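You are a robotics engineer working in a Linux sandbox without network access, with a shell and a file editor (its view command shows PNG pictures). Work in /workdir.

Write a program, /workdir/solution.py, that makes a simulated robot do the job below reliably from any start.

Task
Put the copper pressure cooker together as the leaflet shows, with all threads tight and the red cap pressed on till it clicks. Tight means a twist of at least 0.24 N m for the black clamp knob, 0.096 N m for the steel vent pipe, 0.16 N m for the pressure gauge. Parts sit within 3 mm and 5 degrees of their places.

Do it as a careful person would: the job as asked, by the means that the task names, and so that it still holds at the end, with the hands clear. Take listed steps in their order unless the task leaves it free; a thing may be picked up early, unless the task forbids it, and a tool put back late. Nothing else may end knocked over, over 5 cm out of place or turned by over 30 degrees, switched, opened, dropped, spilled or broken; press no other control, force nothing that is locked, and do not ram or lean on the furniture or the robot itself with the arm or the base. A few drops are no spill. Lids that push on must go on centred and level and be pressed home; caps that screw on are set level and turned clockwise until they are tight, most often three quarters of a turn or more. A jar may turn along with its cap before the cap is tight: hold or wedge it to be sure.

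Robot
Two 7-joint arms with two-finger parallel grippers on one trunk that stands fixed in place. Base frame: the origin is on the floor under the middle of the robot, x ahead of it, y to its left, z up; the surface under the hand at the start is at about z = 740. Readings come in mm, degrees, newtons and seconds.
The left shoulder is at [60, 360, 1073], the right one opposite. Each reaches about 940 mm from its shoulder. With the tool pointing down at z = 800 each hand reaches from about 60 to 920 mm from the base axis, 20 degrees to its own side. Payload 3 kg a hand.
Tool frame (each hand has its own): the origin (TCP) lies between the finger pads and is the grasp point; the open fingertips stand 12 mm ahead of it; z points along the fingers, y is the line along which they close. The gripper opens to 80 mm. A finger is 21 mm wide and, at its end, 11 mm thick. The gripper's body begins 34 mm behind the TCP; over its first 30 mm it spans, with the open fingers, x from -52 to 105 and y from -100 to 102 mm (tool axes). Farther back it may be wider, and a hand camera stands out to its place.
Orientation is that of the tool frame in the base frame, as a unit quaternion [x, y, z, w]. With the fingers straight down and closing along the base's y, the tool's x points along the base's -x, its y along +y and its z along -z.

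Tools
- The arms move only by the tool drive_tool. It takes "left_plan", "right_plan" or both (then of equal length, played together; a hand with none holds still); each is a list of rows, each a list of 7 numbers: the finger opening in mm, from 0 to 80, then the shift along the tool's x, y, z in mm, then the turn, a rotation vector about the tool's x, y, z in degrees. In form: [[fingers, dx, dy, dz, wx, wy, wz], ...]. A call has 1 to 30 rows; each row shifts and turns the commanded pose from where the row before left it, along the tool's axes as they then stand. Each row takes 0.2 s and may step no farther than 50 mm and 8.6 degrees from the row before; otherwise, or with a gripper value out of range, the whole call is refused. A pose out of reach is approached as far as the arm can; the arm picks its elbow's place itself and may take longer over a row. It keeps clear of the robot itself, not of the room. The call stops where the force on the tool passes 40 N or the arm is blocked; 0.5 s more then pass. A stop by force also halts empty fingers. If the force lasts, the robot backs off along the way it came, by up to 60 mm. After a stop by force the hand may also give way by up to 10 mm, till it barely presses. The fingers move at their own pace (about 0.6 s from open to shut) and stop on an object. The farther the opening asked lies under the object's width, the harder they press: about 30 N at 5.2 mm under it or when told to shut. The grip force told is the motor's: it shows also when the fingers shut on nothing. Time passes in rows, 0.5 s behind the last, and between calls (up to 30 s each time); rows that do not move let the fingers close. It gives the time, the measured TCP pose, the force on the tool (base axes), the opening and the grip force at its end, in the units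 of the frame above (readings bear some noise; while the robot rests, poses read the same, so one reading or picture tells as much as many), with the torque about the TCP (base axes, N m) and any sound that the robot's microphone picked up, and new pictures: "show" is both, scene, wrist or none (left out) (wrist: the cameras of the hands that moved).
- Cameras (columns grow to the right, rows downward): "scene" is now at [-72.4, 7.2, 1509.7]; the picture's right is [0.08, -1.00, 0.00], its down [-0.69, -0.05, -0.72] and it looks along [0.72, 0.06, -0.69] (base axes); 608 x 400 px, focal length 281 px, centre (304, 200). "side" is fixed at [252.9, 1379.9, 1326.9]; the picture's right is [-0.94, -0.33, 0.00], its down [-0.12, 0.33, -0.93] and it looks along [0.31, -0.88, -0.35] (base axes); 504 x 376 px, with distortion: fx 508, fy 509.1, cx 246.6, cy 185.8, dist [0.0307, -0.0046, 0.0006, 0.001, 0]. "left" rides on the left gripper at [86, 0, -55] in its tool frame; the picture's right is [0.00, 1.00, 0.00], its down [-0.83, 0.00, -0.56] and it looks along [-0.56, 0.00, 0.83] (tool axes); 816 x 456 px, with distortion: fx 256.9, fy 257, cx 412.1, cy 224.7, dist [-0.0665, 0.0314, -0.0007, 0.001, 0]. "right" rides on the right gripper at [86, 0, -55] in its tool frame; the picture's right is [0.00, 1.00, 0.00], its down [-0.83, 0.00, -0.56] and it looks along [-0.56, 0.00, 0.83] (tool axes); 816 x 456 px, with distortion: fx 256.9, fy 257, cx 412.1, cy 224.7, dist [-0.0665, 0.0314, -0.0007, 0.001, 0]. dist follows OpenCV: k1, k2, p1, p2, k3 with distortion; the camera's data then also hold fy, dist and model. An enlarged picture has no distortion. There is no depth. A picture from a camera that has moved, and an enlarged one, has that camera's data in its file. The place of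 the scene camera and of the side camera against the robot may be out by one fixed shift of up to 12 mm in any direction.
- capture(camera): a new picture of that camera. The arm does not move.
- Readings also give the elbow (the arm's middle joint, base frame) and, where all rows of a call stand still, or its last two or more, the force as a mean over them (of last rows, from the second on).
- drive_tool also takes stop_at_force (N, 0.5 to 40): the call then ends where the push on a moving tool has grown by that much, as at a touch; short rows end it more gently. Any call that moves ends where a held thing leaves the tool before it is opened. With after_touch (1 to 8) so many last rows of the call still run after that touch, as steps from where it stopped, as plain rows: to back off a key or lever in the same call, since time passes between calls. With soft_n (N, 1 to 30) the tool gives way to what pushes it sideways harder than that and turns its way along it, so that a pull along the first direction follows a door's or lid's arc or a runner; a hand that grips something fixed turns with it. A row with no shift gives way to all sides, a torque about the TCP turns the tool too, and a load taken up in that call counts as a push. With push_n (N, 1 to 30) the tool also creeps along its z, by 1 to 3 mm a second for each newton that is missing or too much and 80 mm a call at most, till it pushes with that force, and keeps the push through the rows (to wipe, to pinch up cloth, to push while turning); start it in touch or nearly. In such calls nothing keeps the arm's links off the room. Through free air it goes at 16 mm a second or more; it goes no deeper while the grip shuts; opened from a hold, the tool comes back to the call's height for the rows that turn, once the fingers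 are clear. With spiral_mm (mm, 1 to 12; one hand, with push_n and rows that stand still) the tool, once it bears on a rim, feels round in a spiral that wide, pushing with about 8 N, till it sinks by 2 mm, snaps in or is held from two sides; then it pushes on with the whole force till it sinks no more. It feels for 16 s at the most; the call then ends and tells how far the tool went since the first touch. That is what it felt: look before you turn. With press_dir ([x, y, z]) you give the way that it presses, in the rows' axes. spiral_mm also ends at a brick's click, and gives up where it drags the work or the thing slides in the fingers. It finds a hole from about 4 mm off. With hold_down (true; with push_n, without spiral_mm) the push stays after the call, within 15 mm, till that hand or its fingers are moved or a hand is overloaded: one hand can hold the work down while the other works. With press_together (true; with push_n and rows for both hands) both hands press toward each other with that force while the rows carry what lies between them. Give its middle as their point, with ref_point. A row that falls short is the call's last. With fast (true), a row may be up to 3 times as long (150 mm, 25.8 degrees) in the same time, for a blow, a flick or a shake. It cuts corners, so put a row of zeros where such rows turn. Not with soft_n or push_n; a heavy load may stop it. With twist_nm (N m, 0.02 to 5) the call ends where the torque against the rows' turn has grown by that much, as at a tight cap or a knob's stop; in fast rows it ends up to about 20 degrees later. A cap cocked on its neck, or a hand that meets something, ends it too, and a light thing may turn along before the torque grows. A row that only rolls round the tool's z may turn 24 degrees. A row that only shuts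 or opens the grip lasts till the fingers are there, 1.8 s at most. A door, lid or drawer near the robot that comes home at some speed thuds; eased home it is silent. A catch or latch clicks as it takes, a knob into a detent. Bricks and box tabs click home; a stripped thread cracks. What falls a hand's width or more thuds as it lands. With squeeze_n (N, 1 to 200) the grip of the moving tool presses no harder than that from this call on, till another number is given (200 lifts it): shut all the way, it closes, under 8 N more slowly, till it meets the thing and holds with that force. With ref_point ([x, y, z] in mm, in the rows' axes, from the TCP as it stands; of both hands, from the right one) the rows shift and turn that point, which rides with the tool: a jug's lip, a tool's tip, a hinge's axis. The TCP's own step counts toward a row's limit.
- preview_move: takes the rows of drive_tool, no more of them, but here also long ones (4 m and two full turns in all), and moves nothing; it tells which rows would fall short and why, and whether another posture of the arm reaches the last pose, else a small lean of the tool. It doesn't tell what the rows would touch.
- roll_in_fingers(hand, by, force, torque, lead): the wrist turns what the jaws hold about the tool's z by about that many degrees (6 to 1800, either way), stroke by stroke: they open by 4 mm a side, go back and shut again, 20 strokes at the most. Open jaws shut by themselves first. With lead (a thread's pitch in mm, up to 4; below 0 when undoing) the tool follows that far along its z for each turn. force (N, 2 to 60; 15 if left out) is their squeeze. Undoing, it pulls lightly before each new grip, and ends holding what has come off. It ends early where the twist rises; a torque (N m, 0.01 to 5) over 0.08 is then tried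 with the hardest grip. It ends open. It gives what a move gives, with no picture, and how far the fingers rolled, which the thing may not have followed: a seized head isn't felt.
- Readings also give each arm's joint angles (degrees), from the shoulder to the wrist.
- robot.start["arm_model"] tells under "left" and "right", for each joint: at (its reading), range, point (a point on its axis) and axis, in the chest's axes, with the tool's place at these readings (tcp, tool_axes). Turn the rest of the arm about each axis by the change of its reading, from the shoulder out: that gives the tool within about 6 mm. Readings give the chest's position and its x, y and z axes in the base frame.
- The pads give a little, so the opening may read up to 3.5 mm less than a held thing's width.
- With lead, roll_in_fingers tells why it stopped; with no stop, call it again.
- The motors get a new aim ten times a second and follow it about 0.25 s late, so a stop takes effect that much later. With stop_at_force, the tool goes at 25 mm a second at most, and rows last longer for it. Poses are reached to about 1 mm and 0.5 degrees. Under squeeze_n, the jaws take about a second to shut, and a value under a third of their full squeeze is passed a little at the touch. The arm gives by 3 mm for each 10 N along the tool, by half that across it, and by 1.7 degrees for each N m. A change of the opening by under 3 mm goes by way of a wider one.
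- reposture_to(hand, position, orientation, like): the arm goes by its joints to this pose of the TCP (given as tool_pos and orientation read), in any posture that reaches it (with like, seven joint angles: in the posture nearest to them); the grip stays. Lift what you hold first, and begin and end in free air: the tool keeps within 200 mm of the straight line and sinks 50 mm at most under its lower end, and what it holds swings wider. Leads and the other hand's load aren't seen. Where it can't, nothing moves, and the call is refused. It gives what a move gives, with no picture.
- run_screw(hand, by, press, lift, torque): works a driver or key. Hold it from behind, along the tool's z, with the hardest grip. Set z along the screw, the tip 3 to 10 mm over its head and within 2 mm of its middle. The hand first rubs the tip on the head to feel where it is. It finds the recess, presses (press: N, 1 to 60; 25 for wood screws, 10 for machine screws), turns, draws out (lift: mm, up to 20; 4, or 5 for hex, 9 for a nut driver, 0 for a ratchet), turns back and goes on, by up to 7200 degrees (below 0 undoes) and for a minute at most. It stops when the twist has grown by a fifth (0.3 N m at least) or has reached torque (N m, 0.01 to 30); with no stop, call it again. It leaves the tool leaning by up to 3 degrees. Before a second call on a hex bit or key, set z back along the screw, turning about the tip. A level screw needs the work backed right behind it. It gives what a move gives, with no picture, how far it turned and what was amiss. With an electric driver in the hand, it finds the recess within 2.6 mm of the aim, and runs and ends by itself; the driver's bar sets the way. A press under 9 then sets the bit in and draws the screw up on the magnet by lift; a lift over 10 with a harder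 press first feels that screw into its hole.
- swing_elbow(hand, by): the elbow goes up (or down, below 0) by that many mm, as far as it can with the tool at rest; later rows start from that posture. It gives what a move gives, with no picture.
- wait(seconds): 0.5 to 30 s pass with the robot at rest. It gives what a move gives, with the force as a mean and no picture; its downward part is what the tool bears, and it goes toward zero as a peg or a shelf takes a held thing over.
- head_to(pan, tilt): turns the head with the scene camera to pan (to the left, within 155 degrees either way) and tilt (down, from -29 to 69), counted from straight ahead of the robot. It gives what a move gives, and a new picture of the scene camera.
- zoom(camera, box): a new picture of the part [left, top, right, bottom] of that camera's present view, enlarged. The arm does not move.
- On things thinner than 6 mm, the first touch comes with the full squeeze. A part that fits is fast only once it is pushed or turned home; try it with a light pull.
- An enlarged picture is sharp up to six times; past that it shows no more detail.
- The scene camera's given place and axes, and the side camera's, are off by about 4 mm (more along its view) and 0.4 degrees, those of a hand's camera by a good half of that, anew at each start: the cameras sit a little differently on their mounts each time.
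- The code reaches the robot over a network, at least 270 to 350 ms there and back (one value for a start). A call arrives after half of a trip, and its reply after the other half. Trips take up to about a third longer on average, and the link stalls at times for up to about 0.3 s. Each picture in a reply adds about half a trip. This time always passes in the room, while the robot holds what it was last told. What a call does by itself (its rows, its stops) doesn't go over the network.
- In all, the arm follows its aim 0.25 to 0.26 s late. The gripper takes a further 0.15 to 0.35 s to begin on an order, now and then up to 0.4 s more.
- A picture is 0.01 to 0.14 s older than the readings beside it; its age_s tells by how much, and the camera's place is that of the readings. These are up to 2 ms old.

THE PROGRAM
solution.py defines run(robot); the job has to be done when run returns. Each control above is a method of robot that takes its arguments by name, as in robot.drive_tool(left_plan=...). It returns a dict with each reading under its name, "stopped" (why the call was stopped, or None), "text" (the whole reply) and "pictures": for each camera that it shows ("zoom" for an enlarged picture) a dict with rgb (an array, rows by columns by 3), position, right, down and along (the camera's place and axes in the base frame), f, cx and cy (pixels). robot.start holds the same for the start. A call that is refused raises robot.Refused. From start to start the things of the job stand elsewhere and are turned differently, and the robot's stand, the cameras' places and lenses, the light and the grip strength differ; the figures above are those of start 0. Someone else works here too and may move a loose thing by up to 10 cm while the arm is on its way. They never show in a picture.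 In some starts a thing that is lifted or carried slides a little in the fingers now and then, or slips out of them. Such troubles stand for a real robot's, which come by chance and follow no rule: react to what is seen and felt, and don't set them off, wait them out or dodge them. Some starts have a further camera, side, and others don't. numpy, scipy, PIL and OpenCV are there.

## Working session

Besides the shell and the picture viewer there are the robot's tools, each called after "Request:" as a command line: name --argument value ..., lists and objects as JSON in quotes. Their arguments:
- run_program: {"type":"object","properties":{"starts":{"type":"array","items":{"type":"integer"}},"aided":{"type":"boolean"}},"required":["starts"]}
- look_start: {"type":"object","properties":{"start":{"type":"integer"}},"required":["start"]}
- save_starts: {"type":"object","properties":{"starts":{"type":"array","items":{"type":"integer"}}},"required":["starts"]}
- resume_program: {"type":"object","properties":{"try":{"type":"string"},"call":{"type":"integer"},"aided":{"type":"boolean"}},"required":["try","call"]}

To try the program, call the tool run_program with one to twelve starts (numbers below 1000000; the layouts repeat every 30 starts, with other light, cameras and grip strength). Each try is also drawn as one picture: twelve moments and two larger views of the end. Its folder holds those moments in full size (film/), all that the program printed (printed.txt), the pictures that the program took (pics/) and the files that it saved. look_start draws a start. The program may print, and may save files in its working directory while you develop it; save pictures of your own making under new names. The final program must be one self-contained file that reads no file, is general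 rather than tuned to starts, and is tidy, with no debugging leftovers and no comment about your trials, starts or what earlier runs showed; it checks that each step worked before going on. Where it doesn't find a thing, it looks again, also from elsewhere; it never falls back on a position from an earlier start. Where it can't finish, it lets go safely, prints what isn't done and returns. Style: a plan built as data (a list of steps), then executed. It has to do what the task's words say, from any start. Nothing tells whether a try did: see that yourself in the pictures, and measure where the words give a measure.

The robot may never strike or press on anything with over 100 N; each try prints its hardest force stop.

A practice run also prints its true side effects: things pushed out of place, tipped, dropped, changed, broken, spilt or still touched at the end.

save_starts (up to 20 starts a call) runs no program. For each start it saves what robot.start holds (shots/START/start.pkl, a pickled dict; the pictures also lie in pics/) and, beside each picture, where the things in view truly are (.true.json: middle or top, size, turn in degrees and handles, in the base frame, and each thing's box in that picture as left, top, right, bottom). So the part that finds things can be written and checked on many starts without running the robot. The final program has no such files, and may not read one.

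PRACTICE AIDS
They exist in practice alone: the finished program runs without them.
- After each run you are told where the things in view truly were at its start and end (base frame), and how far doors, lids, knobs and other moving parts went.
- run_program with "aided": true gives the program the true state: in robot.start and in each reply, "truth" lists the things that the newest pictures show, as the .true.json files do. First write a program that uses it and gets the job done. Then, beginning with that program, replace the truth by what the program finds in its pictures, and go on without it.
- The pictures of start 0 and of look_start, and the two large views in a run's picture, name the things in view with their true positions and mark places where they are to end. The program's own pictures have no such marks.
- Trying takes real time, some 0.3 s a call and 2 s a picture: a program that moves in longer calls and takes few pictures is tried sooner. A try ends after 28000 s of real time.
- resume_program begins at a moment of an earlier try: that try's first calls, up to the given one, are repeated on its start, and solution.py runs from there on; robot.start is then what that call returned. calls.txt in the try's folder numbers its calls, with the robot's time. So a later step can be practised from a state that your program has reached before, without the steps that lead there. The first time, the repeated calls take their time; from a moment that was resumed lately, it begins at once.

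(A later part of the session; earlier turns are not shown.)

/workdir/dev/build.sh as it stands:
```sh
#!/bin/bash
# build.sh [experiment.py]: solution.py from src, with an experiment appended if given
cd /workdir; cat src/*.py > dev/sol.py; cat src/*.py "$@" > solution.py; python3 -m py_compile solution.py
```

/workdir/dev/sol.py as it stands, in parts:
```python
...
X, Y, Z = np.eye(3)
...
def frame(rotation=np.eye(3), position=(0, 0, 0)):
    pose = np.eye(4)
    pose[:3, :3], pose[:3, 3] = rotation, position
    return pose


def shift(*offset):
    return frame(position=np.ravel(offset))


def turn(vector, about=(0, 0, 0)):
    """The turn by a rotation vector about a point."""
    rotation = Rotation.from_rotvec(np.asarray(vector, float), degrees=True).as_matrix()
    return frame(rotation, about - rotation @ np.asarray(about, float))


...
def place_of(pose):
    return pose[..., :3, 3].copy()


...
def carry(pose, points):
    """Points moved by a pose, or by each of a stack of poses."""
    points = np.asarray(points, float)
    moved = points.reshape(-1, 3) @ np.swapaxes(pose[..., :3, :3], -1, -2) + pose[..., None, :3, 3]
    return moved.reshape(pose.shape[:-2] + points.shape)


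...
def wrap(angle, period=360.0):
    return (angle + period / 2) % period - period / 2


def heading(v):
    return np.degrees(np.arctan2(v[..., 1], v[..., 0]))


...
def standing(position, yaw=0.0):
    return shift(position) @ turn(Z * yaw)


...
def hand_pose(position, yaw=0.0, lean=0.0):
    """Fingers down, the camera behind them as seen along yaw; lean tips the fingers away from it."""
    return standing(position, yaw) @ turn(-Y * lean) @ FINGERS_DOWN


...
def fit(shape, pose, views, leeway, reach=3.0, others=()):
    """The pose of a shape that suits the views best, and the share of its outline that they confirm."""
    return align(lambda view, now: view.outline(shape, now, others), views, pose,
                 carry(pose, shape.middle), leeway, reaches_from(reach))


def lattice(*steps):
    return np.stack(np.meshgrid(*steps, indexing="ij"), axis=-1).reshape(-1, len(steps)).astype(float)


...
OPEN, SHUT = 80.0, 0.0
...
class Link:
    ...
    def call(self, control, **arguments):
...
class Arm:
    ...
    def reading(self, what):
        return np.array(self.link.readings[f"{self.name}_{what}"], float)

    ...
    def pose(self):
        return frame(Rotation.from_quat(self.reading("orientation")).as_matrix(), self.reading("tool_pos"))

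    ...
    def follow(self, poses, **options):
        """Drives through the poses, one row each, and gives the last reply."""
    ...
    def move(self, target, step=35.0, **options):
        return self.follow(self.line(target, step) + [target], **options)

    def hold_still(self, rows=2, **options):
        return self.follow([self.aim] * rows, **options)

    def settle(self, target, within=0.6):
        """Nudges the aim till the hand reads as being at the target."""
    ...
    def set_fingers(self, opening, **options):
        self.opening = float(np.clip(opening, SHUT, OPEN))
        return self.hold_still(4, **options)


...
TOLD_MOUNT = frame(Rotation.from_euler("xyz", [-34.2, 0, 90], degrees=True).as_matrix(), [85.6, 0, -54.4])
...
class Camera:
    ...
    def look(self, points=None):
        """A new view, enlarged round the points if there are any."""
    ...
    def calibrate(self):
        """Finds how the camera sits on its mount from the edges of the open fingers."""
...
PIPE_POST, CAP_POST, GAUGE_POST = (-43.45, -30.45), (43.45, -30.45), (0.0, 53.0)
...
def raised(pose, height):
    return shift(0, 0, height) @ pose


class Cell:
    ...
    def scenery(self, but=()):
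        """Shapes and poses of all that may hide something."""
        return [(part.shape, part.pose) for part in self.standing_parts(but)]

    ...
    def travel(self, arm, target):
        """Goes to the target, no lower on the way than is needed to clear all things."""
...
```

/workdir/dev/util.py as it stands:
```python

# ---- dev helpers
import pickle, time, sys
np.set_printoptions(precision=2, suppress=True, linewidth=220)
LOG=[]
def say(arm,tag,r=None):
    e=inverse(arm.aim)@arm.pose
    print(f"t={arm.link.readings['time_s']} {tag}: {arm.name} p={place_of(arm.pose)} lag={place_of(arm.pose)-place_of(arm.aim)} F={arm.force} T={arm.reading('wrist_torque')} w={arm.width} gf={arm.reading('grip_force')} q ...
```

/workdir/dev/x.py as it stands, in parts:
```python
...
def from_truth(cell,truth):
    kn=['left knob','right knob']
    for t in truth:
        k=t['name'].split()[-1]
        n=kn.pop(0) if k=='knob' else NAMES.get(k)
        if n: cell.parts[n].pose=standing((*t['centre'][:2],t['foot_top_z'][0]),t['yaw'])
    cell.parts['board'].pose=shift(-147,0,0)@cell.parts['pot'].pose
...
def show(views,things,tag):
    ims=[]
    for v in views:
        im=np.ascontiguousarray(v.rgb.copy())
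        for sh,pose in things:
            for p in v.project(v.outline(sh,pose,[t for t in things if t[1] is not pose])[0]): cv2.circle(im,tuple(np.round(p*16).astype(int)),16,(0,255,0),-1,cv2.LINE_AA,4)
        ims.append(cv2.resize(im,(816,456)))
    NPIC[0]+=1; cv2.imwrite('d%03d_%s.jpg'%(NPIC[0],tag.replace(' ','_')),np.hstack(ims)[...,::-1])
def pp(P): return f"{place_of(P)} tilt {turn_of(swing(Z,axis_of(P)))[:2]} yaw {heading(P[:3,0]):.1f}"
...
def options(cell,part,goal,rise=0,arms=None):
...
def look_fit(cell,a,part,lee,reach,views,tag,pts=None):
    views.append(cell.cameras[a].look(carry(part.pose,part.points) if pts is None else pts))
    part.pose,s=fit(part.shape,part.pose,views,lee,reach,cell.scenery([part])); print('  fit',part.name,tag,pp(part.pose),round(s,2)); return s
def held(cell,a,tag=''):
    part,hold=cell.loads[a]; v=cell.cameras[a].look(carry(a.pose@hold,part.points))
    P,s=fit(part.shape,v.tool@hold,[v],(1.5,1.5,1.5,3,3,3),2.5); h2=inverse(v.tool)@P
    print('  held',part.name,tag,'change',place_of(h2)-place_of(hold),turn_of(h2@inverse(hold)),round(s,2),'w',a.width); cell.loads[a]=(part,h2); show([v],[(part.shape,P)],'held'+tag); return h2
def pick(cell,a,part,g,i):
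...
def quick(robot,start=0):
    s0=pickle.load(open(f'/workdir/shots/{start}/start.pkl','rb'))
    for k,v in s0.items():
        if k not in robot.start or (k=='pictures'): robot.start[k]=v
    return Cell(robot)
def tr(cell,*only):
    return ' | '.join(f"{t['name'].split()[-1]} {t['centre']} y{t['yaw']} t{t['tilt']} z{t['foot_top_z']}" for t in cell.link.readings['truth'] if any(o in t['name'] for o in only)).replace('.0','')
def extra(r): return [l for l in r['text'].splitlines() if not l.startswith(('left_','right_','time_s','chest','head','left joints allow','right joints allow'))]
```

```bash
cd /workdir
cat >> dev/x.py <<'EOF'
def mean_torque(a,n=5):
    T=[]
    for _ in range(n): a.link.call('wait',seconds=.5); T.append(a.reading('wrist_torque'))
    return np.mean(T,0),np.std(T,0)
def mate(cell,a,base,top,yaw=0,lean=0,push=6,off=(0,0,0)):
    part,hold=cell.loads[a]
    at=lambda:carry(base.pose,top)
    def over(h):
        T=hand_pose((0,0,0),yaw,lean); T[:3,3]+=at()+Z*h-place_of(T@hold)+off; return T
    cell.travel(a,over(22)); a.hold_still(2)
    pts=at()+lattice((-25,25),(-25,25),(-18,3))
    v=cell.cameras[a].look(pts); v2=cell.cameras[a].look()
    hold=held(cell,a,'over')
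    for w in (v,v2): w.blinds.append((part.shape,w.tool@hold))
    base.pose,s=fit(base.shape,base.pose,[v,v2],(2,2,.5,.3,.3,1),2.5,cell.scenery([base])); print('  ',base.name,pp(base.pose),s)
    show([v,v2],[(base.shape,base.pose),(part.shape,v.tool@hold)],'mate')
    a.move(over(4),8); a.settle(over(4),.4); rel=lambda:place_of(a.pose@hold)-at(); print('  hover',rel())
    r=a.move(raised(a.aim,-30),1,stop_at_force=4); print('  touch',rel(),a.force,extra(r)[:1])
    if push:
        r=a.hold_still(4,push_n=push,spiral_mm=3,press_dir=list(-Z@a.aim[:3,:3])); print('  spiral',rel(),a.force,extra(r))
    return rel
def strokes(cell,a,centre,total,width,rel,lead,names,span=240,squeeze=10,twist=.1,step=24):
    done=0; yaw0=a.aim.copy()
    while done<total-1:
        ang=min(span,total-done); n=int(np.ceil(ang/step))
        start=a.aim; P=[start@turn(Z*ang*k/n) for k in range(1,n+1)]
        a.opening=SHUT; r=a.follow(P+[P[-1]],twist_nm=twist,squeeze_n=squeeze)
        got=wrap(heading(start[:3,0])-heading(a.pose[:3,0])-ang/2)+ang/2; done+=got
        print(f"  t={a.link.readings['time_s']} turned {got:.0f} tot {done:.0f} rel",rel(),'F',a.force,'T',a.reading('wrist_torque'),a.width,a.reading('grip_force'),tr(cell,*names),extra(r)[:1])
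        a.opening=width+8; 
        start=raised(start,-lead*got/360); n=int(np.ceil(got/step))
        a.follow([a.aim]*4+[a.aim@turn(-Z*got*k/n) for k in range(1,n+1)]+[start,start])
        a.set_fingers(SHUT,squeeze_n=squeeze); a.hold_still(3)
        if r['stopped']: return True
    return False
def tighten(cell,a,twist,names,rate=1.0,rows=28):
    a.opening=SHUT; a.hold_still(5,squeeze_n=200); start=a.pose; T0=mean_torque(a,3)[0]
    r=a.follow([a.aim@turn(Z*rate*k) for k in range(1,rows+1)],twist_nm=twist)
    print('  tighten',wrap(heading(start[:3,0])-heading(a.pose[:3,0])).round(1),'T0',T0,'T',a.reading('wrist_torque'),*mean_torque(a),a.width,a.reading('grip_force'),tr(cell,*names),extra(r))
    return r['stopped']
EOF
cat > dev/e11.py <<'EOF'
def run(robot):
    cell=quick(robot); P=cell.parts; a=cell.arms[0]
    cell.cameras[a].mount=frame(TOLD_MOUNT[:3,:3],[87.18,1.72,-57.03])
    from_truth(cell,__import__('json').load(open('/workdir/shots/0/pics/000_scene.true.json'))['things'])
    pot,lid=P['pot'],P['lid']
    pot.pose=standing((738,145,740),-90); lid.pose=standing((738.3,145.3,834),-89.5)
    for n,z in (('trivet',4.7),('insert',21.3),('ring',89.8)): P[n].pose=raised(pot.pose,z)
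    P['left knob'].pose=standing((738,255,845.6),-76); A=a.aim.copy()
    a.opening=50; a.move(raised(a.aim,60),10); a.opening=OPEN; cell.travel(a,hand_pose((600,400,1000))); cell.cameras[a].calibrate()
    part=P['right knob']; goal=pot.pose@shift(110,0,118)
    a,g,i,j,r=options(cell,part,goal,0,[a]); pick(cell,a,part,g,i)
    rel=mate(cell,a,pot,(110,0,120),yaw=60)
    N=['lid','knob','pot']
    strokes(cell,a,None,3000,35,rel,1.25,N)
    for k in range(3):
        if tighten(cell,a,.3,N): break
    a.set_fingers(45); a.move(raised(a.aim,60),10); cell.loads.clear()
    T=hand_pose(carry(pot.pose,(-110,0,125.5)),60); cell.travel(a,T); cell.link.call('capture',camera='left'); a.set_fingers(SHUT,squeeze_n=10); a.hold_still(3)
    strokes(cell,a,None,1000,35,lambda:place_of(a.pose),1.25,N)
    for k in range(3):
        if tighten(cell,a,.3,N): break
    a.set_fingers(45); a.move(raised(a.aim,60),10)
    T=hand_pose(carry(pot.pose,(110,0,124.5)),60); cell.travel(a,T); cell.link.call('capture',camera='left'); a.set_fingers(SHUT,squeeze_n=10); a.hold_still(3)
    strokes(cell,a,None,1000,35,lambda:place_of(a.pose),1.25,N)
    for k in range(3):
        if tighten(cell,a,.3,N): break
    a.set_fingers(45); a.move(raised(a.aim,60),10)
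EOF
dev/build.sh dev/util.py dev/x.py dev/e11.py
```

```text
(no output)
```

Request:
resume_program --try "014_start0" --call 207 --aided true

```text
start 0: the program crashed; ended at 830 s after 137 calls; force stops 1, the hardest at 40 N; side effects: cooker knob1 is still touched; picture: runs/016_start0/film.png
truly, at the start (base frame, mm): copper cooker pot middle [740.0, 146.0, 800.0], turned -90.0 degrees; cross trivet middle [851.0, 349.0, 748.0], turned -47.0 degrees; steel steamer insert middle [883.0, -63.0, 771.0], turned -103.0 degrees; blue sealing ring middle [752.0, 483.0, 745.0], turned -65.0 degrees; steel cooker lid middle [701.0, -266.0, 764.0], turned 127.0 degrees; brass valve weight middle [594.0, 119.0, 761.0], turned -87.0 degrees; black clamp knob middle [584.0, 366.0, 749.0], turned -5.0 degrees; black clamp knob middle [732.0, 499.0, 749.0], turned 54.0 degrees; steel vent pipe middle [597.0, 198.0, 764.0], turned -106.0 degrees; red safety cap middle [576.0, 255.0, 756.0], turned 15.0 degrees; pressure gauge middle [593.0, 21.0, 771.0], turned -90.0 degrees
truly, at the end (base frame, mm): copper cooker pot middle [742.0, 145.0, 800.0], turned -89.0 degrees; blue sealing ring middle [742.0, 145.0, 835.0], turned -95.0 degrees; steel cooker lid middle [742.0, 145.0, 858.0], turned -89.0 degrees; brass valve weight middle [594.0, 119.0, 761.0], turned -87.0 degrees; black clamp knob middle [740.0, 255.0, 854.0], turned 132.0 degrees; black clamp knob middle [743.0, 35.0, 854.0], turned 72.0 degrees; steel vent pipe middle [597.0, 198.0, 764.0], turned -106.0 degrees; red safety cap middle [576.0, 255.0, 756.0], turned 15.0 degrees; pressure gauge middle [593.0, 21.0, 771.0], turned -90.0 degrees; leaflet middle [1104.0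, 146.0, 873.0], turned -90.0 degrees
0.25] [0.01 0.01 0.09] [0.03 0.04 0.03] 33.9 26.5 pot [742, 145, 800] y-89 t0 z[740, 860] | lid [743, 145, 859] y-89 t0 z[834, 884] | knob [740, 255, 855] y-77 t0 z[846, 865] | knob [744, 35, 854] y77 t0 z[845, 864] []
  tighten 7.3 T0 [-0.02  0.02  0.06] T [ 0.01  0.01 -0.11] [ 0.01  0.02 -0.05] [0.07 0.07 0.02] 34.1 26.1 pot [742, 145, 800] y-89 t0 z[740, 860] | lid [742, 145, 859] y-89 t0 z[834, 884] | knob [741, 255, 855] y-77 t0 z[846, 865] | knob [743, 35, 854] y72 t0 z[845, 864] ['stopped in row 9 (left hand): the torque grew by the amount asked; the commanded pose is now the measured one']
  t=755.2 turned 70 tot 70 rel [736.7 256.2 865.7] F [-1.1  1.6 -0.3] T [-0.11 -0.01 -0.03] 34.5 8.0 pot [742, 146, 800] y-89 t0 z[740, 860] | lid [742, 146, 859] y-88 t0 z[834, 883] | knob [739, 256, 855] y-145 t0 z[845, 864] | knob [744, 36, 854] y72 t0 z[845, 864] ['stopped in row 4 (left hand): the torque grew by the amount asked; the commanded pose is now the measured one']
  tighten 28.0 T0 [-0.    0.01  0.  ] T [ 0.01 -0.01  0.1 ] [-0.01 -0.    0.05] [0.01 0.01 0.02] 34.7 28.6 pot [742, 146, 800] y-89 t0 z[740, 860] | lid [742, 146, 859] y-88 t0 z[834, 883] | knob [739, 256, 855] y-172 t0 z[845, 864] | knob [744, 37, 854] y72 t0 z[845, 864] []
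  tighten 27.7 T0 [-0.   -0.02  0.08] T [-0.01  0.01  0.1 ] [-0.02 -0.01  0.05] [0.01 0.02 0.01] 34.7 27.9 pot [742, 146, 800] y-89 t0 z[740, 860] | lid [742, 146, 858] y-89 t0 z[834, 883] | knob [740, 256, 855] y160 t0 z[845, 864] | knob [744, 36, 854] y72 t0 z[845, 864] []
  tighten 27.9 T0 [-0.01 -0.02  0.02] T [-0.06  0.01  0.21] [-0.01 -0.    0.05] [0.02 0.03 0.01] 34.7 27.7 pot [742, 145, 800] y-89 t0 z[740, 860] | lid [742, 145, 858] y-89 t0 z[834, 883] | knob [740, 255, 855] y132 t0 z[845, 864] | knob [744, 35, 854] y72 t0 z[845, 864] []
Traceback (most recent call last):
  File "solution.py", line 1132, in run
    T=hand_pose(carry(pot.pose,(110,0,124.5)),60); cell.travel(a,T); cell.link.call('capture',camera='left'); a.set_fingers(SHUT,squeeze_n=10); a.hold_still(3)
                                                   ~~~~~~~~~~~^^^^^
  File "solution.py", line 921, in travel
    raise Trouble(f"the {arm.name} hand was stopped on its way")
<run_path>.Trouble: the left hand was stopped on its way
```

```bash
cd /workdir; sed 's/ t0 / /g; s/stopped in row/SIR/; s/the commanded pose.*//' runs/016_start0/printed.txt | cut -c1-330 | head -40
```

```text
right knob option 0.7768115934206787 left [-0.   0.  19.7] tilt [  0. 180.] yaw 180.0 (np.int64(5), np.int64(0), np.float64(0.0))
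  fit right knob high [731.67 498.72 740.29] tilt [-0.03 -0.03] yaw -6.3 0.71
  fit right knob low [731.51 498.66 740.55] tilt [-0.07  0.17] yaw -6.3 0.75
t=549.3 down: left p=[731.5 498.1 760.8] lag=[-0.32  0.02  0.13] F=[ 0.8 -0.2  0.6] T=[ 0.01 -0.02  0.03] w=39.8 gf=0.0 q=[-12.  49.   0.  92.  -0.  39. -18.] extra=[]
t=551.4 shut: left p=[731.3 499.1 760.5] lag=[-0.34  0.68 -0.11] F=[-0.9  0.7 -1.6] T=[0.01 0.   0.  ] w=34.7 gf=29.9 q=[-12.  49.   0.  92.  -0.  39. -18.] extra=[]
t=554.9 lifted: left p=[731.4 497.1 791.4] lag=[-0.11 -0.59  0.33] F=[ 0.9  0.3 -0.1] T=[ 0.01  0.01 -0.02] w=34.7 gf=30.2 q=[-12.  46.   0.  93.  -0.  41. -18.] extra=[]
  held right knob  change [-0.03  0.33 -0.16] [ 0.27 -0.32 -0.22] 0.78 w 34.7
  held right knob over change [ 0.08 -0.03 -0.06] [0.06 0.14 0.21] 0.79 w 34.7
   pot [737.71 145.79 739.73] tilt [0.29 0.03] yaw -89.8 0.5403756499290466
  hover [ 0.69 -0.07  4.5 ]
  touch [ 0.09 -0.57 -5.9 ] [ 0.  -0.7 -0.4] ["SIR 12 (left hand): the force on the tool changed by as much as was asked; 
  spiral [ 3.55 -2.19 -6.09] [-0.1 -4.1  0.2] ['the left tool went since the first touch: [3.4, -1.5, 0.0]', 'SIR 4 (left hand): it sank and bears again, or is held from two sides; 
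  t=589.4 turned 240 tot 240 rel [ 2.85 -1.48 -7.1 ] F [ 0.9 -5.3 -1.5] T [ 0.03 -0.06 -0.03] 35.4 10.4 pot [741, 144, 800] y-90 z[740, 860] | lid [741, 144, 858] y-90 z[834, 883] | knob [741, 254, 855] y-78 z[845, 864] | knob [741, 34, 861] y-119 z[852, 871] []
  t=601.5 turned 241 tot 481 rel [ 2.55 -0.23 -6.7 ] F [-2.6  1.4  1. ] T [-0.06  0.   -0.06] 35.5 8.5 pot [742, 145, 800] y-89 z[740, 860] | lid [742, 145, 858] y-89 z[834, 883] | knob [741, 255, 855] y-77 z[846, 865] | knob [743, 35, 860] y1 z[851, 870] []
  t=613.9 turned 240 tot 721 rel [ 3.47 -0.47 -8.  ] F [-1.2 -0.9  0. ] T [ 0.   -0.04 -0.02] 35.6 8.2 pot [741, 145, 800] y-90 z[740, 860] | lid [742, 145, 858] y-90 z[834, 883] | knob [741, 255, 855] y-78 z[846, 865] | knob [741, 35, 859] y121 z[850, 869] []
  t=626.2 turned 240 tot 962 rel [ 3.07 -0.58 -8.8 ] F [-1.  -2.7  1.2] T [-0.02 -0.01 -0.06] 35.5 8.3 pot [742, 145, 800] y-90 z[740, 860] | lid [742, 145, 858] y-89 z[834, 883] | knob [741, 255, 855] y-77 z[845, 865] | knob [742, 35, 859] y-119 z[849, 868] []
  t=637.9 turned 240 tot 1202 rel [ 4.79 -0.77 -8.79] F [-3.2  0.2  0.2] T [ 0.01 -0.02 -0.02] 35.4 8.4 pot [742, 144, 800] y-89 z[740, 860] | lid [743, 144, 858] y-89 z[834, 883] | knob [740, 254, 855] y-77 z[846, 865] | knob [744, 34, 858] y1 z[848, 867] []
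  t=649.5 turned 240 tot 1442 rel [ 3.77 -0.45 -9.8 ] F [-1.4 -0.4 -0.9] T [-0.04 -0.01 -0.06] 35.7 7.8 pot [742, 145, 800] y-89 z[740, 860] | lid [742, 145, 858] y-89 z[834, 883] | knob [741, 255, 855] y-77 z[846, 865] | knob [743, 35, 857] y121 z[847, 866] []
  t=661.0 turned 240 tot 1682 rel [ 4.03 -0.19 -9.89] F [-1.8 -2.9 -0.3] T [ 0.07  0.03 -0.02] 35.8 8.4 pot [742, 145, 800] y-89 z[740, 860] | lid [743, 145, 858] y-89 z[834, 883] | knob [741, 255, 855] y-77 z[845, 865] | knob [744, 35, 856] y-119 z[847, 866] []
  t=672.6 turned 240 tot 1923 rel [  4.19   0.05 -11.2 ] F [-1.6 -2.3  0.1] T [ 0.02  0.   -0.02] 35.5 8.5 pot [742, 145, 800] y-89 z[740, 860] | lid [742, 145, 858] y-89 z[834, 883] | knob [741, 255, 855] y-77 z[845, 865] | knob [743, 35, 855] y2 z[846, 865] []
  t=684.3 turned 240 tot 2163 rel [  5.17  -0.07 -11.4 ] F [-2.4 -0.6  0.8] T [ 0.07  0.   -0.04] 35.2 8.0 pot [743, 145, 800] y-89 z[740, 860] | lid [743, 145, 859] y-88 z[834, 883] | knob [740, 255, 855] y-77 z[845, 865] | knob [745, 35, 854] y123 z[845, 864] []
  t=694.2 turned 37 tot 2200 rel [  5.82   0.73 -11.39] F [0.3 0.3 0.6] T [-0.06 -0.02  0.  ] 34.6 7.2 pot [742, 145, 800] y-89 z[740, 860] | lid [742, 145, 859] y-89 z[834, 884] | knob [741, 255, 855] y-77 z[846, 865] | knob [743, 35, 854] y96 z[845, 864] ['SIR 3 (left hand): the torque grew by the amount asked; 
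  tighten 27.2 T0 [0.01 0.01 0.  ] T [0.   0.02 0.25] [0.01 0.01 0.09] [0.03 0.04 0.03] 33.9 26.5 pot [742, 145, 800] y-89 z[740, 860] | lid [743, 145, 859] y-89 z[834, 884] | knob [740, 255, 855] y-77 z[846, 865] | knob [744, 35, 854] y77 z[845, 864] []
  tighten 7.3 T0 [-0.02  0.02  0.06] T [ 0.01  0.01 -0.11] [ 0.01  0.02 -0.05] [0.07 0.07 0.02] 34.1 26.1 pot [742, 145, 800] y-89 z[740, 860] | lid [742, 145, 859] y-89 z[834, 884] | knob [741, 255, 855] y-77 z[846, 865] | knob [743, 35, 854] y72 z[845, 864] ['SIR 9 (left hand): the torque grew by the amount asked; 
  t=755.2 turned 70 tot 70 rel [736.7 256.2 865.7] F [-1.1  1.6 -0.3] T [-0.11 -0.01 -0.03] 34.5 8.0 pot [742, 146, 800] y-89 z[740, 860] | lid [742, 146, 859] y-88 z[834, 883] | knob [739, 256, 855] y-145 z[845, 864] | knob [744, 36, 854] y72 z[845, 864] ['SIR 4 (left hand): the torque grew by the amount asked; 
  tighten 28.0 T0 [-0.    0.01  0.  ] T [ 0.01 -0.01  0.1 ] [-0.01 -0.    0.05] [0.01 0.01 0.02] 34.7 28.6 pot [742, 146, 800] y-89 z[740, 860] | lid [742, 146, 859] y-88 z[834, 883] | knob [739, 256, 855] y-172 z[845, 864] | knob [744, 37, 854] y72 z[845, 864] []
  tighten 27.7 T0 [-0.   -0.02  0.08] T [-0.01  0.01  0.1 ] [-0.02 -0.01  0.05] [0.01 0.02 0.01] 34.7 27.9 pot [742, 146, 800] y-89 z[740, 860] | lid [742, 146, 858] y-89 z[834, 883] | knob [740, 256, 855] y160 z[845, 864] | knob [744, 36, 854] y72 z[845, 864] []
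  tighten 27.9 T0 [-0.01 -0.02  0.02] T [-0.06  0.01  0.21] [-0.01 -0.    0.05] [0.02 0.03 0.01] 34.7 27.7 pot [742, 145, 800] y-89 z[740, 860] | lid [742, 145, 858] y-89 z[834, 883] | knob [740, 255, 855] y132 z[845, 864] | knob [744, 35, 854] y72 z[845, 864] []
Traceback (most recent call last):
  File "solution.py", line 1132, in run
    T=hand_pose(carry(pot.pose,(110,0,124.5)),60); cell.travel(a,T); cell.link.call('capture',camera='left'); a.set_fingers(SHUT,squeeze_n=10); a.hold_still(3)
                                                   ~~~~~~~~~~~^^^^^
  File "solution.py", line 921, in travel
    raise Trouble(f"the {arm.name} hand was stopped on its way")
<run_path>.Trouble: the left hand was stopped on its way
```

```bash
cd /workdir && tail -6 runs/016_start0/calls.txt; cat >> dev/x.py <<'EOF'
def restore(robot,potxy=(742,145),yaw=-89):
    cell=quick(robot); P=cell.parts
    from_truth(cell,__import__('json').load(open('/workdir/shots/0/pics/000_scene.true.json'))['things'])
    pot,lid=P['pot'],P['lid']; pot.pose=standing((*potxy,740),yaw)
    for n,z in (('trivet',4.7),('insert',21.3),('ring',89.8),('lid',94)): P[n].pose=raised(pot.pose,z)
    P['left knob'].pose=pot.pose@shift(-110,0,104.7); P['right knob'].pose=pot.pose@shift(110,0,104.7)
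    return cell
def regrip(cell,a,part,yaw,h=19.7):
    a.opening=OPEN; T=hand_pose(place_of(part.pose)+Z*h,yaw); views=[]
    cell.travel(a,raised(T,45)); look_fit(cell,a,part,(3,3,1,.5,.5,30),3,views,'regrip'); T=hand_pose(place_of(part.pose)+Z*h,yaw)
    a.opening=46; a.move(raised(T,15),10); a.settle(raised(T,15)); a.move(raised(a.aim,-15),3,stop_at_force=6); a.settle(T,.4); cell.link.call('capture',camera=a.name)
def ladder(cell,a,twists,names,rate=2,rows=20,w=46):
    for tw in twists:
        home=a.aim; a.opening=SHUT; a.hold_still(6,squeeze_n=200); start=a.pose; T0=a.reading('wrist_torque')[2]
        r=a.follow([a.aim@turn(Z*rate*k) for k in range(1,rows+1)],twist_nm=tw); T1=a.reading('wrist_torque')[2]
        got=wrap(heading(start[:3,0])-heading(a.pose[:3,0]))
        print(f"  tw {tw} turned {got:.1f} stop {bool(r['stopped'])} T0 {T0} T1 {T1} later {mean_torque(a,3)[0][2]:.2f} F {a.force} w {a.width} gf {a.reading('grip_force')}",tr(cell,*names),[e for e in extra(r) if 'torque grew' not in e])
        a.set_fingers(w); a.move(home)
EOF
cat > dev/e12.py <<'EOF'
def run(robot):
    cell=restore(robot); P=cell.parts; a=cell.arms[0]; a.opening=OPEN; a.move(raised(a.aim,60)); cell.cameras[a].calibrate()
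    N=['lid','knob','pot']
    for name,tws in (('left knob',(.2,.25,.3,.3)),('right knob',(.2,.25,.3,.3)),('left knob',(.3,.35,.35,.4)),('right knob',(.3,.35,.35,.4)),('left knob',(.35,.4,.45))):
        print(name); regrip(cell,a,P[name],0); ladder(cell,a,tws,N); a.move(raised(a.aim,50),10)
EOF
dev/build.sh dev/util.py dev/x.py dev/e12.py
```

```text
339 818.5 s wait
340 819.8 s wait
341 821.2 s wait
342 823.6 s drive_tool
343 825.9 s drive_tool
344 830.3 s drive_tool
```

Request:
resume_program --try "016_start0" --call 343 --aided true

```text
start 0: the program ran to its end; ended at 1161 s after 199 calls; force stops 0; side effects: none; picture: runs/017_start0/film.png
truly, at the start (base frame, mm): copper cooker pot middle [740.0, 146.0, 800.0], turned -90.0 degrees; cross trivet middle [851.0, 349.0, 748.0], turned -47.0 degrees; steel steamer insert middle [883.0, -63.0, 771.0], turned -103.0 degrees; blue sealing ring middle [752.0, 483.0, 745.0], turned -65.0 degrees; steel cooker lid middle [701.0, -266.0, 764.0], turned 127.0 degrees; brass valve weight middle [594.0, 119.0, 761.0], turned -87.0 degrees; black clamp knob middle [584.0, 366.0, 749.0], turned -5.0 degrees; black clamp knob middle [732.0, 499.0, 749.0], turned 54.0 degrees; steel vent pipe middle [597.0, 198.0, 764.0], turned -106.0 degrees; red safety cap middle [576.0, 255.0, 756.0], turned 15.0 degrees; pressure gauge middle [593.0, 21.0, 771.0], turned -90.0 degrees
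truly, at the end (base frame, mm): copper cooker pot middle [746.0, 142.0, 800.0], turned -92.0 degrees; blue sealing ring middle [747.0, 143.0, 835.0], turned -98.0 degrees; steel cooker lid middle [747.0, 142.0, 858.0], turned -92.0 degrees; brass valve weight middle [594.0, 119.0, 761.0], turned -87.0 degrees; black clamp knob middle [750.0, 252.0, 854.0], turned 100.0 degrees; black clamp knob middle [743.0, 32.0, 854.0], turned 75.0 degrees; steel vent pipe middle [597.0, 198.0, 764.0], turned -106.0 degrees; red safety cap middle [576.0, 255.0, 756.0], turned 15.0 degrees; pressure gauge middle [593.0, 21.0, 771.0], turned -90.0 degrees; leaflet middle [1104.0, 146.0, 873.0], turned -90.0 degrees
1 -0.2 later -0.18 F [ 0.   0.1 -0.1] w 34.1 gf 29.0 pot [745, 142, 800] y-90 t0 z[740, 860] | lid [745, 142, 858] y-89 t0 z[834, 883] | knob [744, 252, 854] y102 t0 z[845, 864] | knob [745, 32, 854] y76 t0 z[845, 864] []
  tw 0.4 turned 2.6 stop True T0 -0.11 T1 -0.2 later -0.07 F [0.3 0.3 0.7] w 34.2 gf 29.1 pot [745, 142, 800] y-90 t0 z[740, 860] | lid [745, 142, 858] y-89 t0 z[834, 883] | knob [744, 252, 854] y102 t0 z[845, 864] | knob [746, 32, 854] y76 t0 z[845, 864] []
right knob
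  fit right knob regrip [741.45  34.66 844.02] tilt [ 0.04 -0.02] yaw -75.1 0.34
  tw 0.3 turned 0.6 stop True T0 0.12 T1 -0.36 later 0.14 F [ 1.1 -0.6  0.4] w 33.9 gf 29.7 pot [745, 144, 800] y-90 t0 z[740, 860] | lid [745, 144, 858] y-89 t0 z[834, 883] | knob [744, 254, 854] y102 t0 z[845, 864] | knob [746, 34, 854] y76 t0 z[845, 864] []
  tw 0.35 turned 0.9 stop True T0 0.04 T1 -0.28 later -0.26 F [-0.1 -1.  -0.2] w 33.9 gf 30.3 pot [745, 145, 800] y-90 t0 z[740, 860] | lid [746, 145, 858] y-90 t0 z[834, 883] | knob [746, 255, 854] y102 t0 z[845, 864] | knob [745, 35, 854] y76 t0 z[845, 864] []
  tw 0.35 turned 0.9 stop True T0 0.03 T1 -0.28 later -0.20 F [ 0.8 -0.3  0.4] w 33.8 gf 30.2 pot [745, 145, 800] y-90 t0 z[740, 860] | lid [746, 145, 858] y-90 t0 z[834, 883] | knob [746, 255, 854] y102 t0 z[845, 864] | knob [745, 35, 854] y76 t0 z[845, 864] []
  tw 0.4 turned 1.1 stop True T0 -0.05 T1 -0.43 later -0.07 F [0.9 0.4 0.2] w 34.1 gf 29.9 pot [746, 145, 800] y-91 t0 z[740, 860] | lid [746, 145, 858] y-91 t0 z[834, 883] | knob [747, 255, 854] y101 t0 z[845, 864] | knob [744, 35, 854] y75 t0 z[845, 864] []
left knob
  fit left knob regrip [739.24 252.12 844.87] tilt [ 0.02 -0.05] yaw -94.3 0.31
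  tw 0.35 turned 2.9 stop True T0 -0.01 T1 -0.34 later 0.04 F [-0.5  1.1  0.7] w 34.1 gf 29.2 pot [746, 143, 800] y-91 t0 z[740, 860] | lid [746, 143, 858] y-91 t0 z[834, 883] | knob [748, 253, 854] y102 t0 z[845, 864] | knob [744, 33, 854] y75 t0 z[845, 864] []
  tw 0.4 turned 6.0 stop True T0 -0.16 T1 -0.15 later -0.08 F [ 0.5 -1.3  0.3] w 33.8 gf 30.3 pot [746, 143, 800] y-91 t0 z[740, 860] | lid [747, 143, 858] y-91 t0 z[834, 883] | knob [749, 253, 854] y101 t0 z[845, 864] | knob [744, 33, 854] y75 t0 z[845, 864] []
  tw 0.45 turned 10.1 stop True T0 0.11 T1 -0.13 later -0.08 F [ 0.2 -0.3  0.2] w 33.8 gf 30.1 pot [746, 142, 800] y-92 t0 z[740, 860] | lid [747, 142, 858] y-92 t0 z[834, 883] | knob [750, 252, 854] y100 t0 z[845, 864] | knob [743, 32, 854] y75 t0 z[845, 864] []
```

```bash
cd /workdir; sed 's/ t0 / /g; s/stopped in row/SIR/; s/the commanded pose.*//; s/ z\[740, 860\]//' runs/017_start0/printed.txt | cut -c1-300 | head -24
```

```text
left knob
  fit left knob regrip [739.48 252.7  845.39] tilt [-0.01 -0.04] yaw -98.0 0.54
  tw 0.2 turned 39.9 stop False T0 -0.02 T1 0.06 later 0.04 F [ 1.  -0.1  1. ] w 34.8 gf 29.7 pot [744, 143, 800] y-88 | lid [745, 143, 859] y-88 z[834, 883] | knob [740, 253, 855] y-156 z[845, 864] | knob [748, 33, 854] y77 z[845, 864] []
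  tw 0.25 turned 39.5 stop False T0 0.02 T1 0.1 later 0.06 F [0.5 0.1 0.4] w 34.8 gf 29.4 pot [744, 143, 800] y-88 | lid [745, 143, 859] y-88 z[834, 883] | knob [740, 253, 855] y164 z[845, 864] | knob [748, 33, 854] y77 z[845, 864] []
  tw 0.3 turned 40.1 stop False T0 0.03 T1 0.16 later 0.08 F [ 0.4 -0.8  0.6] w 34.0 gf 30.2 pot [745, 143, 800] y-88 | lid [745, 143, 858] y-88 z[834, 883] | knob [741, 253, 854] y124 z[845, 864] | knob [748, 33, 854] y76 z[845, 864] []
  tw 0.3 turned 20.8 stop True T0 0.05 T1 -0.28 later -0.02 F [-0.8 -0.4  0.4] w 33.9 gf 27.8 pot [745, 142, 800] y-88 | lid [745, 142, 858] y-88 z[834, 883] | knob [742, 252, 854] y113 z[845, 864] | knob [747, 32, 854] y76 z[845, 864] []
right knob
  fit right knob regrip [742.9   35.2  844.56] tilt [ 0.01 -0.04] yaw -80.4 0.29
  tw 0.2 turned 0.8 stop True T0 0.03 T1 -0.02 later -0.06 F [-0.8 -0.3  0.3] w 33.9 gf 29.9 pot [744, 145, 800] y-89 | lid [745, 145, 858] y-89 z[834, 883] | knob [742, 255, 854] y113 z[845, 864] | knob [747, 35, 854] y76 z[845, 864] []
  tw 0.25 turned 0.9 stop True T0 0.01 T1 -0.42 later -0.09 F [0.  0.3 1.3] w 34.2 gf 30.4 pot [745, 145, 800] y-89 | lid [745, 145, 858] y-89 z[834, 883] | knob [743, 255, 854] y113 z[845, 864] | knob [746, 35, 854] y76 z[845, 864] []
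  tw 0.3 turned 0.9 stop True T0 0.06 T1 -0.22 later -0.09 F [ 1.4 -0.9 -0.7] w 34.3 gf 30.6 pot [745, 146, 800] y-89 | lid [745, 146, 858] y-89 z[834, 883] | knob [743, 256, 854] y112 z[845, 864] | knob [746, 36, 854] y76 z[845, 864] []
  tw 0.3 turned 0.9 stop True T0 -0.03 T1 -0.28 later -0.13 F [ 1.8 -1.4 -0.4] w 34.1 gf 30.0 pot [745, 146, 800] y-89 | lid [745, 146, 858] y-89 z[834, 883] | knob [743, 256, 854] y112 z[845, 864] | knob [746, 36, 854] y76 z[845, 864] []
left knob
  fit left knob regrip [739.35 252.46 844.71] tilt [ 0.05 -0.04] yaw -94.7 0.3
  tw 0.3 turned 0.8 stop True T0 -0.06 T1 -0.15 later 0.04 F [1.4 0.5 0. ] w 34.4 gf 29.6 pot [745, 144, 800] y-90 | lid [745, 144, 858] y-89 z[834, 883] | knob [744, 254, 854] y110 z[845, 864] | knob [746, 34, 854] y76 z[845, 864] []
  tw 0.35 turned 8.7 stop True T0 0.09 T1 -0.1 later 0.13 F [ 1.3 -0.1  0.1] w 34.4 gf 30.5 pot [745, 142, 800] y-90 | lid [745, 142, 858] y-90 z[834, 883] | knob [744, 252, 854] y101 z[845, 864] | knob [745, 32, 854] y76 z[845, 864] []
  tw 0.35 turned 3.0 stop True T0 -0.11 T1 -0.2 later -0.18 F [ 0.   0.1 -0.1] w 34.1 gf 29.0 pot [745, 142, 800] y-90 | lid [745, 142, 858] y-89 z[834, 883] | knob [744, 252, 854] y102 z[845, 864] | knob [745, 32, 854] y76 z[845, 864] []
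  tw 0.4 turned 2.6 stop True T0 -0.11 T1 -0.2 later -0.07 F [0.3 0.3 0.7] w 34.2 gf 29.1 pot [745, 142, 800] y-90 | lid [745, 142, 858] y-89 z[834, 883] | knob [744, 252, 854] y102 z[845, 864] | knob [746, 32, 854] y76 z[845, 864] []
right knob
  fit right knob regrip [741.45  34.66 844.02] tilt [ 0.04 -0.02] yaw -75.1 0.34
  tw 0.3 turned 0.6 stop True T0 0.12 T1 -0.36 later 0.14 F [ 1.1 -0.6  0.4] w 33.9 gf 29.7 pot [745, 144, 800] y-90 | lid [745, 144, 858] y-89 z[834, 883] | knob [744, 254, 854] y102 z[845, 864] | knob [746, 34, 854] y76 z[845, 864] []
  tw 0.35 turned 0.9 stop True T0 0.04 T1 -0.28 later -0.26 F [-0.1 -1.  -0.2] w 33.9 gf 30.3 pot [745, 145, 800] y-90 | lid [746, 145, 858] y-90 z[834, 883] | knob [746, 255, 854] y102 z[845, 864] | knob [745, 35, 854] y76 z[845, 864] []
  tw 0.35 turned 0.9 stop True T0 0.03 T1 -0.28 later -0.20 F [ 0.8 -0.3  0.4] w 33.8 gf 30.2 pot [745, 145, 800] y-90 | lid [746, 145, 858] y-90 z[834, 883] | knob [746, 255, 854] y102 z[845, 864] | knob [745, 35, 854] y76 z[845, 864] []
  tw 0.4 turned 1.1 stop True T0 -0.05 T1 -0.43 later -0.07 F [0.9 0.4 0.2] w 34.1 gf 29.9 pot [746, 145, 800] y-91 | lid [746, 145, 858] y-91 z[834, 883] | knob [747, 255, 854] y101 z[845, 864] | knob [744, 35, 854] y75 z[845, 864] []
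```

```bash
cd /workdir
cat >> dev/x.py <<'EOF'
def mate2(cell,a,base,top,yaw=0,lean=0,off=(0,0,0),depth=30):
    rel=mate(cell,a,base,top,yaw,lean,0,off); return rel
def run_down(cell,a,total,width,rel,lead,names,span=216,squeeze=8,twist=.06,step=24):
    done=0; home=a.aim.copy()
    while done<total-1:
        ang=min(span,total-done); n=int(np.ceil(ang/step))
        P=[raised(home,-lead*ang*k/n/360*0)@turn(Z*ang*k/n) for k in range(1,n+1)]
        a.opening=SHUT; r=a.follow(P+[P[-1]],twist_nm=twist,squeeze_n=squeeze)
        got=wrap(heading(home[:3,0])-heading(a.pose[:3,0])-ang/2)+ang/2; done+=got
        print(f"  t={a.link.readings['time_s']} turned {got:.0f} tot {done:.0f} rel",rel(),'F',a.force,'T',a.reading('wrist_torque')[2],a.width,a.reading('grip_force'),tr(cell,*names),[e[:50] for e in extra(r)])
        a.opening=width+7; home=raised(home,-lead*got/360); n=int(np.ceil(got/step))
        a.follow([a.aim]*4+[a.aim@turn(-Z*got*k/n) for k in range(1,n+1)]+[home,home])
        if r['stopped']: return True
        a.opening=SHUT; a.hold_still(7,squeeze_n=squeeze)
    return False
def slips(cell,a,squeezes,names,w,angle=12):
    for sq in squeezes:
        home=a.aim; a.opening=SHUT; a.hold_still(8,squeeze_n=sq); Ts=[]
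        for k in range(3):
            r=a.follow([a.aim@turn(Z*angle/3*k/4) for k in range(1,5)]); Ts.append(float(a.reading('wrist_torque')[2]))
        print(f"  squeeze {sq} T {Ts} later {mean_torque(a,3)[0][2]:.2f} F {a.force} w {a.width} gf {a.reading('grip_force')}",tr(cell,*names),extra(r))
        a.set_fingers(w); a.move(home)
EOF
cat > dev/e13.py <<'EOF'
def run(robot):
    cell=restore(robot,(744,144),-88.5); P=cell.parts; a=cell.arms[0]; a.opening=OPEN; a.move(raised(a.aim,60)); cell.cameras[a].calibrate(); lid=P['lid']
    for name,post,top,z,w,lead,tws,sqs in (('vent pipe',PIPE_POST,27.9,19.4,20,.8,(.06,.1,.13,.16),(10,20,200)),('cap',CAP_POST,27.3,19.5,21,0,0,0),('gauge',GAUGE_POST,28.7,19.45,38,1,(.1,.16,.2,.25),(8,15))):
        part=P[name]; goal=lid.pose@shift(*post,z+8); N=[name,'pot']
        a,g,i,j,r=options(cell,part,goal,0,[a]); a.hold_still(1,squeeze_n=200); pick(cell,a,part,g,i)
        rel=mate2(cell,a,lid,(*post,top),yaw=50); print(tr(cell,*N))
        r=a.hold_still(5,push_n=5); print('  push5',rel(),a.force,extra(r),tr(cell,*N))
        if name=='cap':
            for f in (10,15,20,25,30):
                r=a.hold_still(8,push_n=f); print('  push',f,rel(),a.force,extra(r),tr(cell,*N))
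                if 'click' in r['text']: break
            r=a.move(raised(a.aim,4),1,stop_at_force=4); print('  pull',rel(),a.force,extra(r),tr(cell,*N))
            a.set_fingers(w+7)
        else:
            run_down(cell,a,3600,w,rel,lead,N)
            ladder(cell,a,tws,N,rate=.3,rows=30,w=w+7); slips(cell,a,sqs,N,w+7)
        cell.loads.clear(); part.pose=lid.pose@shift(*post,z); a.move(raised(a.aim,50),10); a.opening=OPEN
    part=P['weight']; N=['weight','pipe']; pipe=P['vent pipe']
    a,g,i,j,r=options(cell,part,raised(pipe.pose,16),0,[a]); a.hold_still(1,squeeze_n=200); pick(cell,a,part,g,i)
    rel=mate2(cell,a,lid,(*PIPE_POST,19.4+31.85),yaw=50); print(tr(cell,*N))
    r=a.hold_still(5,push_n=5); print('  push5',rel(),a.force,extra(r),tr(cell,*N))
    a.set_fingers(34); a.move(raised(a.aim,50),10); print(tr(cell,*N))
EOF
dev/build.sh dev/util.py dev/x.py dev/e13.py
```

```text
(no output)
```

Request:
resume_program --try "016_start0" --call 343 --aided true

```text
start 0: the program crashed; ended at 913 s after 45 calls; force stops 7, the hardest at 55 N; side effects: none; picture: runs/018_start0/film.png
truly, at the start (base frame, mm): copper cooker pot middle [740.0, 146.0, 800.0], turned -90.0 degrees; cross trivet middle [851.0, 349.0, 748.0], turned -47.0 degrees; steel steamer insert middle [883.0, -63.0, 771.0], turned -103.0 degrees; blue sealing ring middle [752.0, 483.0, 745.0], turned -65.0 degrees; steel cooker lid middle [701.0, -266.0, 764.0], turned 127.0 degrees; brass valve weight middle [594.0, 119.0, 761.0], turned -87.0 degrees; black clamp knob middle [584.0, 366.0, 749.0], turned -5.0 degrees; black clamp knob middle [732.0, 499.0, 749.0], turned 54.0 degrees; steel vent pipe middle [597.0, 198.0, 764.0], turned -106.0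 degrees; red safety cap middle [576.0, 255.0, 756.0], turned 15.0 degrees; pressure gauge middle [593.0, 21.0, 771.0], turned -90.0 degrees
truly, at the end (base frame, mm): copper cooker pot middle [762.0, 139.0, 800.0], turned -96.0 degrees; blue sealing ring middle [762.0, 140.0, 836.0], turned -102.0 degrees; steel cooker lid middle [762.0, 139.0, 859.0], turned -96.0 degrees; brass valve weight middle [594.0, 119.0, 761.0], turned -87.0 degrees; black clamp knob middle [774.0, 249.0, 855.0], turned -125.0 degrees; black clamp knob middle [749.0, 30.0, 854.0], turned 68.0 degrees; steel vent pipe middle [596.0, 198.0, 764.0], turned -106.0 degrees; red safety cap middle [576.0, 255.0, 756.0], turned 15.0 degrees; pressure gauge middle [593.0, 21.0, 771.0], turned -90.0 degrees; leaflet middle [1104.0, 146.0, 873.0], turned -90.0 degrees
mmanded pose now lies on the row's line, as far along as the tool got"]
t=858.5 shut: left p=[608.1 198.8 793.1] lag=[0. 0. 0.] F=[-1.1 -0.4  0.8] T=[-0.04  0.03  0.07] w=0.0 gf=23.5 q=[  7.  30.   8. 125. -14.  20. -33.] extra=['stops so far: 7, the hardest at 55 N', 'stopped in row 3 (left hand): the held thing left the tool; the commanded pose is now the measured one']
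t=862.0 lifted: left p=[607.3 199.  822.8] lag=[-0.38  0.07 -0.16] F=[ 0.2 -0.6 -0.6] T=[0.02 0.01 0.02] w=0.0 gf=22.8 q=[  6.  26.  10. 126. -13.  23. -34.] extra=['stops so far: 7, the hardest at 55 N']
  held vent pipe  change [0.15 0.41 0.02] [-0.52 -0.15  0.02] 0.13 w 0.0
  held vent pipe over change [-0.07  0.23 -0.05] [-0.06  0.33  0.03] 0.07 w 0.0
   lid [746.61 142.94 833.8 ] tilt [-0.02 -0.03] yaw -88.1 0.7277966141700745
  hover [1.28 0.57 4.04]
  touch [  0.94   1.05 -25.99] [-0.7  0.4  0.2] ['stops so far: 7, the hardest at 55 N']
pot [746, 143, 800] y-88 t0 z[740, 860] | pipe [596, 198, 764] y-106 t0 z[748, 780]
  push5 [  0.86   1.02 -31.64] [-2.9  0.2  4.7] ['stops so far: 7, the hardest at 55 N'] pot [746, 143, 800] y-88 t0 z[740, 860] | pipe [596, 198, 764] y-106 t0 z[748, 780]
  t=892.5 turned 216 tot 216 rel [  0.92  29.97 -35.23] F [0.6 0.3 0.7] T 0.03 0.0 23.3 pot [746, 143, 800] y-88 t0 z[740, 860] | pipe [596, 198, 764] y-106 t0 z[748, 780] ['stops so far: 7, the hardest at 55 N']
  t=903.8 turned 216 tot 432 rel [  0.86  29.17 -34.18] F [-0.6 -0.5  0.2] T -0.01 0.1 0.0 pot [760, 137, 800] y-94 t0 z[740, 860] | pipe [596, 198, 764] y-106 t0 z[748, 780] ['stops so far: 7, the hardest at 55 N']
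Traceback (most recent call last):
  File "solution.py", line 1164, in run
    run_down(cell,a,3600,w,rel,lead,N)
    ~~~~~~~~^^^^^^^^^^^^^^^^^^^^^^^^^^
  File "solution.py", line 1135, in run_down
    a.opening=SHUT; r=a.follow(P+[P[-1]],twist_nm=twist,squeeze_n=squeeze)
                      ~~~~~~~~^^^^^^^^^^^^^^^^^^^^^^^^^^^^^^^^^^^^^^^^^^^^
  File "solution.py", line 604, in follow
    reply = self.link.call("drive_tool", **{f"{self.name}_plan": rows}, **options)
  File "solution.py", line 544, in call
    raise Trouble(f"{control} was refused: {refusal}") from None
<run_path>.Trouble: drive_tool was refused: row 1 steps farther than a row can; nothing moved
```

```bash
cd /workdir; sed 's/ t0 / /g; s/stopped in row/SIR/; s/the commanded pose.*//; s/ z\[740, 860\]//; s/ q=.*//' runs/018_start0/printed.txt | grep -v 'shut:\|down:\|fit .* high' | cut -c1-260 | head -70
```

```text
vent pipe option 0.4773844572367853 left [-0.   0.  14.7] tilt [  0. 180.] yaw 180.0 (np.int64(3), np.int64(2), np.float64(0.0))
  fit vent pipe low [596.72 198.2  748.17] tilt [0.04 0.01] yaw -61.0 0.73
t=862.0 lifted: left p=[607.3 199.  822.8] lag=[-0.38  0.07 -0.16] F=[ 0.2 -0.6 -0.6] T=[0.02 0.01 0.02] w=0.0 gf=22.8
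  held vent pipe  change [0.15 0.41 0.02] [-0.52 -0.15  0.02] 0.13 w 0.0
  held vent pipe over change [-0.07  0.23 -0.05] [-0.06  0.33  0.03] 0.07 w 0.0
   lid [746.61 142.94 833.8 ] tilt [-0.02 -0.03] yaw -88.1 0.7277966141700745
  hover [1.28 0.57 4.04]
  touch [  0.94   1.05 -25.99] [-0.7  0.4  0.2] ['stops so far: 7, the hardest at 55 N']
pot [746, 143, 800] y-88 | pipe [596, 198, 764] y-106 z[748, 780]
  push5 [  0.86   1.02 -31.64] [-2.9  0.2  4.7] ['stops so far: 7, the hardest at 55 N'] pot [746, 143, 800] y-88 | pipe [596, 198, 764] y-106 z[748, 780]
  t=892.5 turned 216 tot 216 rel [  0.92  29.97 -35.23] F [0.6 0.3 0.7] T 0.03 0.0 23.3 pot [746, 143, 800] y-88 | pipe [596, 198, 764] y-106 z[748, 780] ['stops so far: 7, the hardest at 55 N']
  t=903.8 turned 216 tot 432 rel [  0.86  29.17 -34.18] F [-0.6 -0.5  0.2] T -0.01 0.1 0.0 pot [760, 137, 800] y-94 | pipe [596, 198, 764] y-106 z[748, 780] ['stops so far: 7, the hardest at 55 N']
Traceback (most recent call last):
  File "solution.py", line 1164, in run
    run_down(cell,a,3600,w,rel,lead,N)
    ~~~~~~~~^^^^^^^^^^^^^^^^^^^^^^^^^^
  File "solution.py", line 1135, in run_down
    a.opening=SHUT; r=a.follow(P+[P[-1]],twist_nm=twist,squeeze_n=squeeze)
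                      ~~~~~~~~^^^^^^^^^^^^^^^^^^^^^^^^^^^^^^^^^^^^^^^^^^^^
  File "solution.py", line 604, in follow
    reply = self.link.call("drive_tool", **{f"{self.name}_plan": rows}, **options)
  File "solution.py", line 544, in call
    raise Trouble(f"{control} was refused: {refusal}") from None
<run_path>.Trouble: drive_tool was refused: row 1 steps farther than a row can; nothing moved
```

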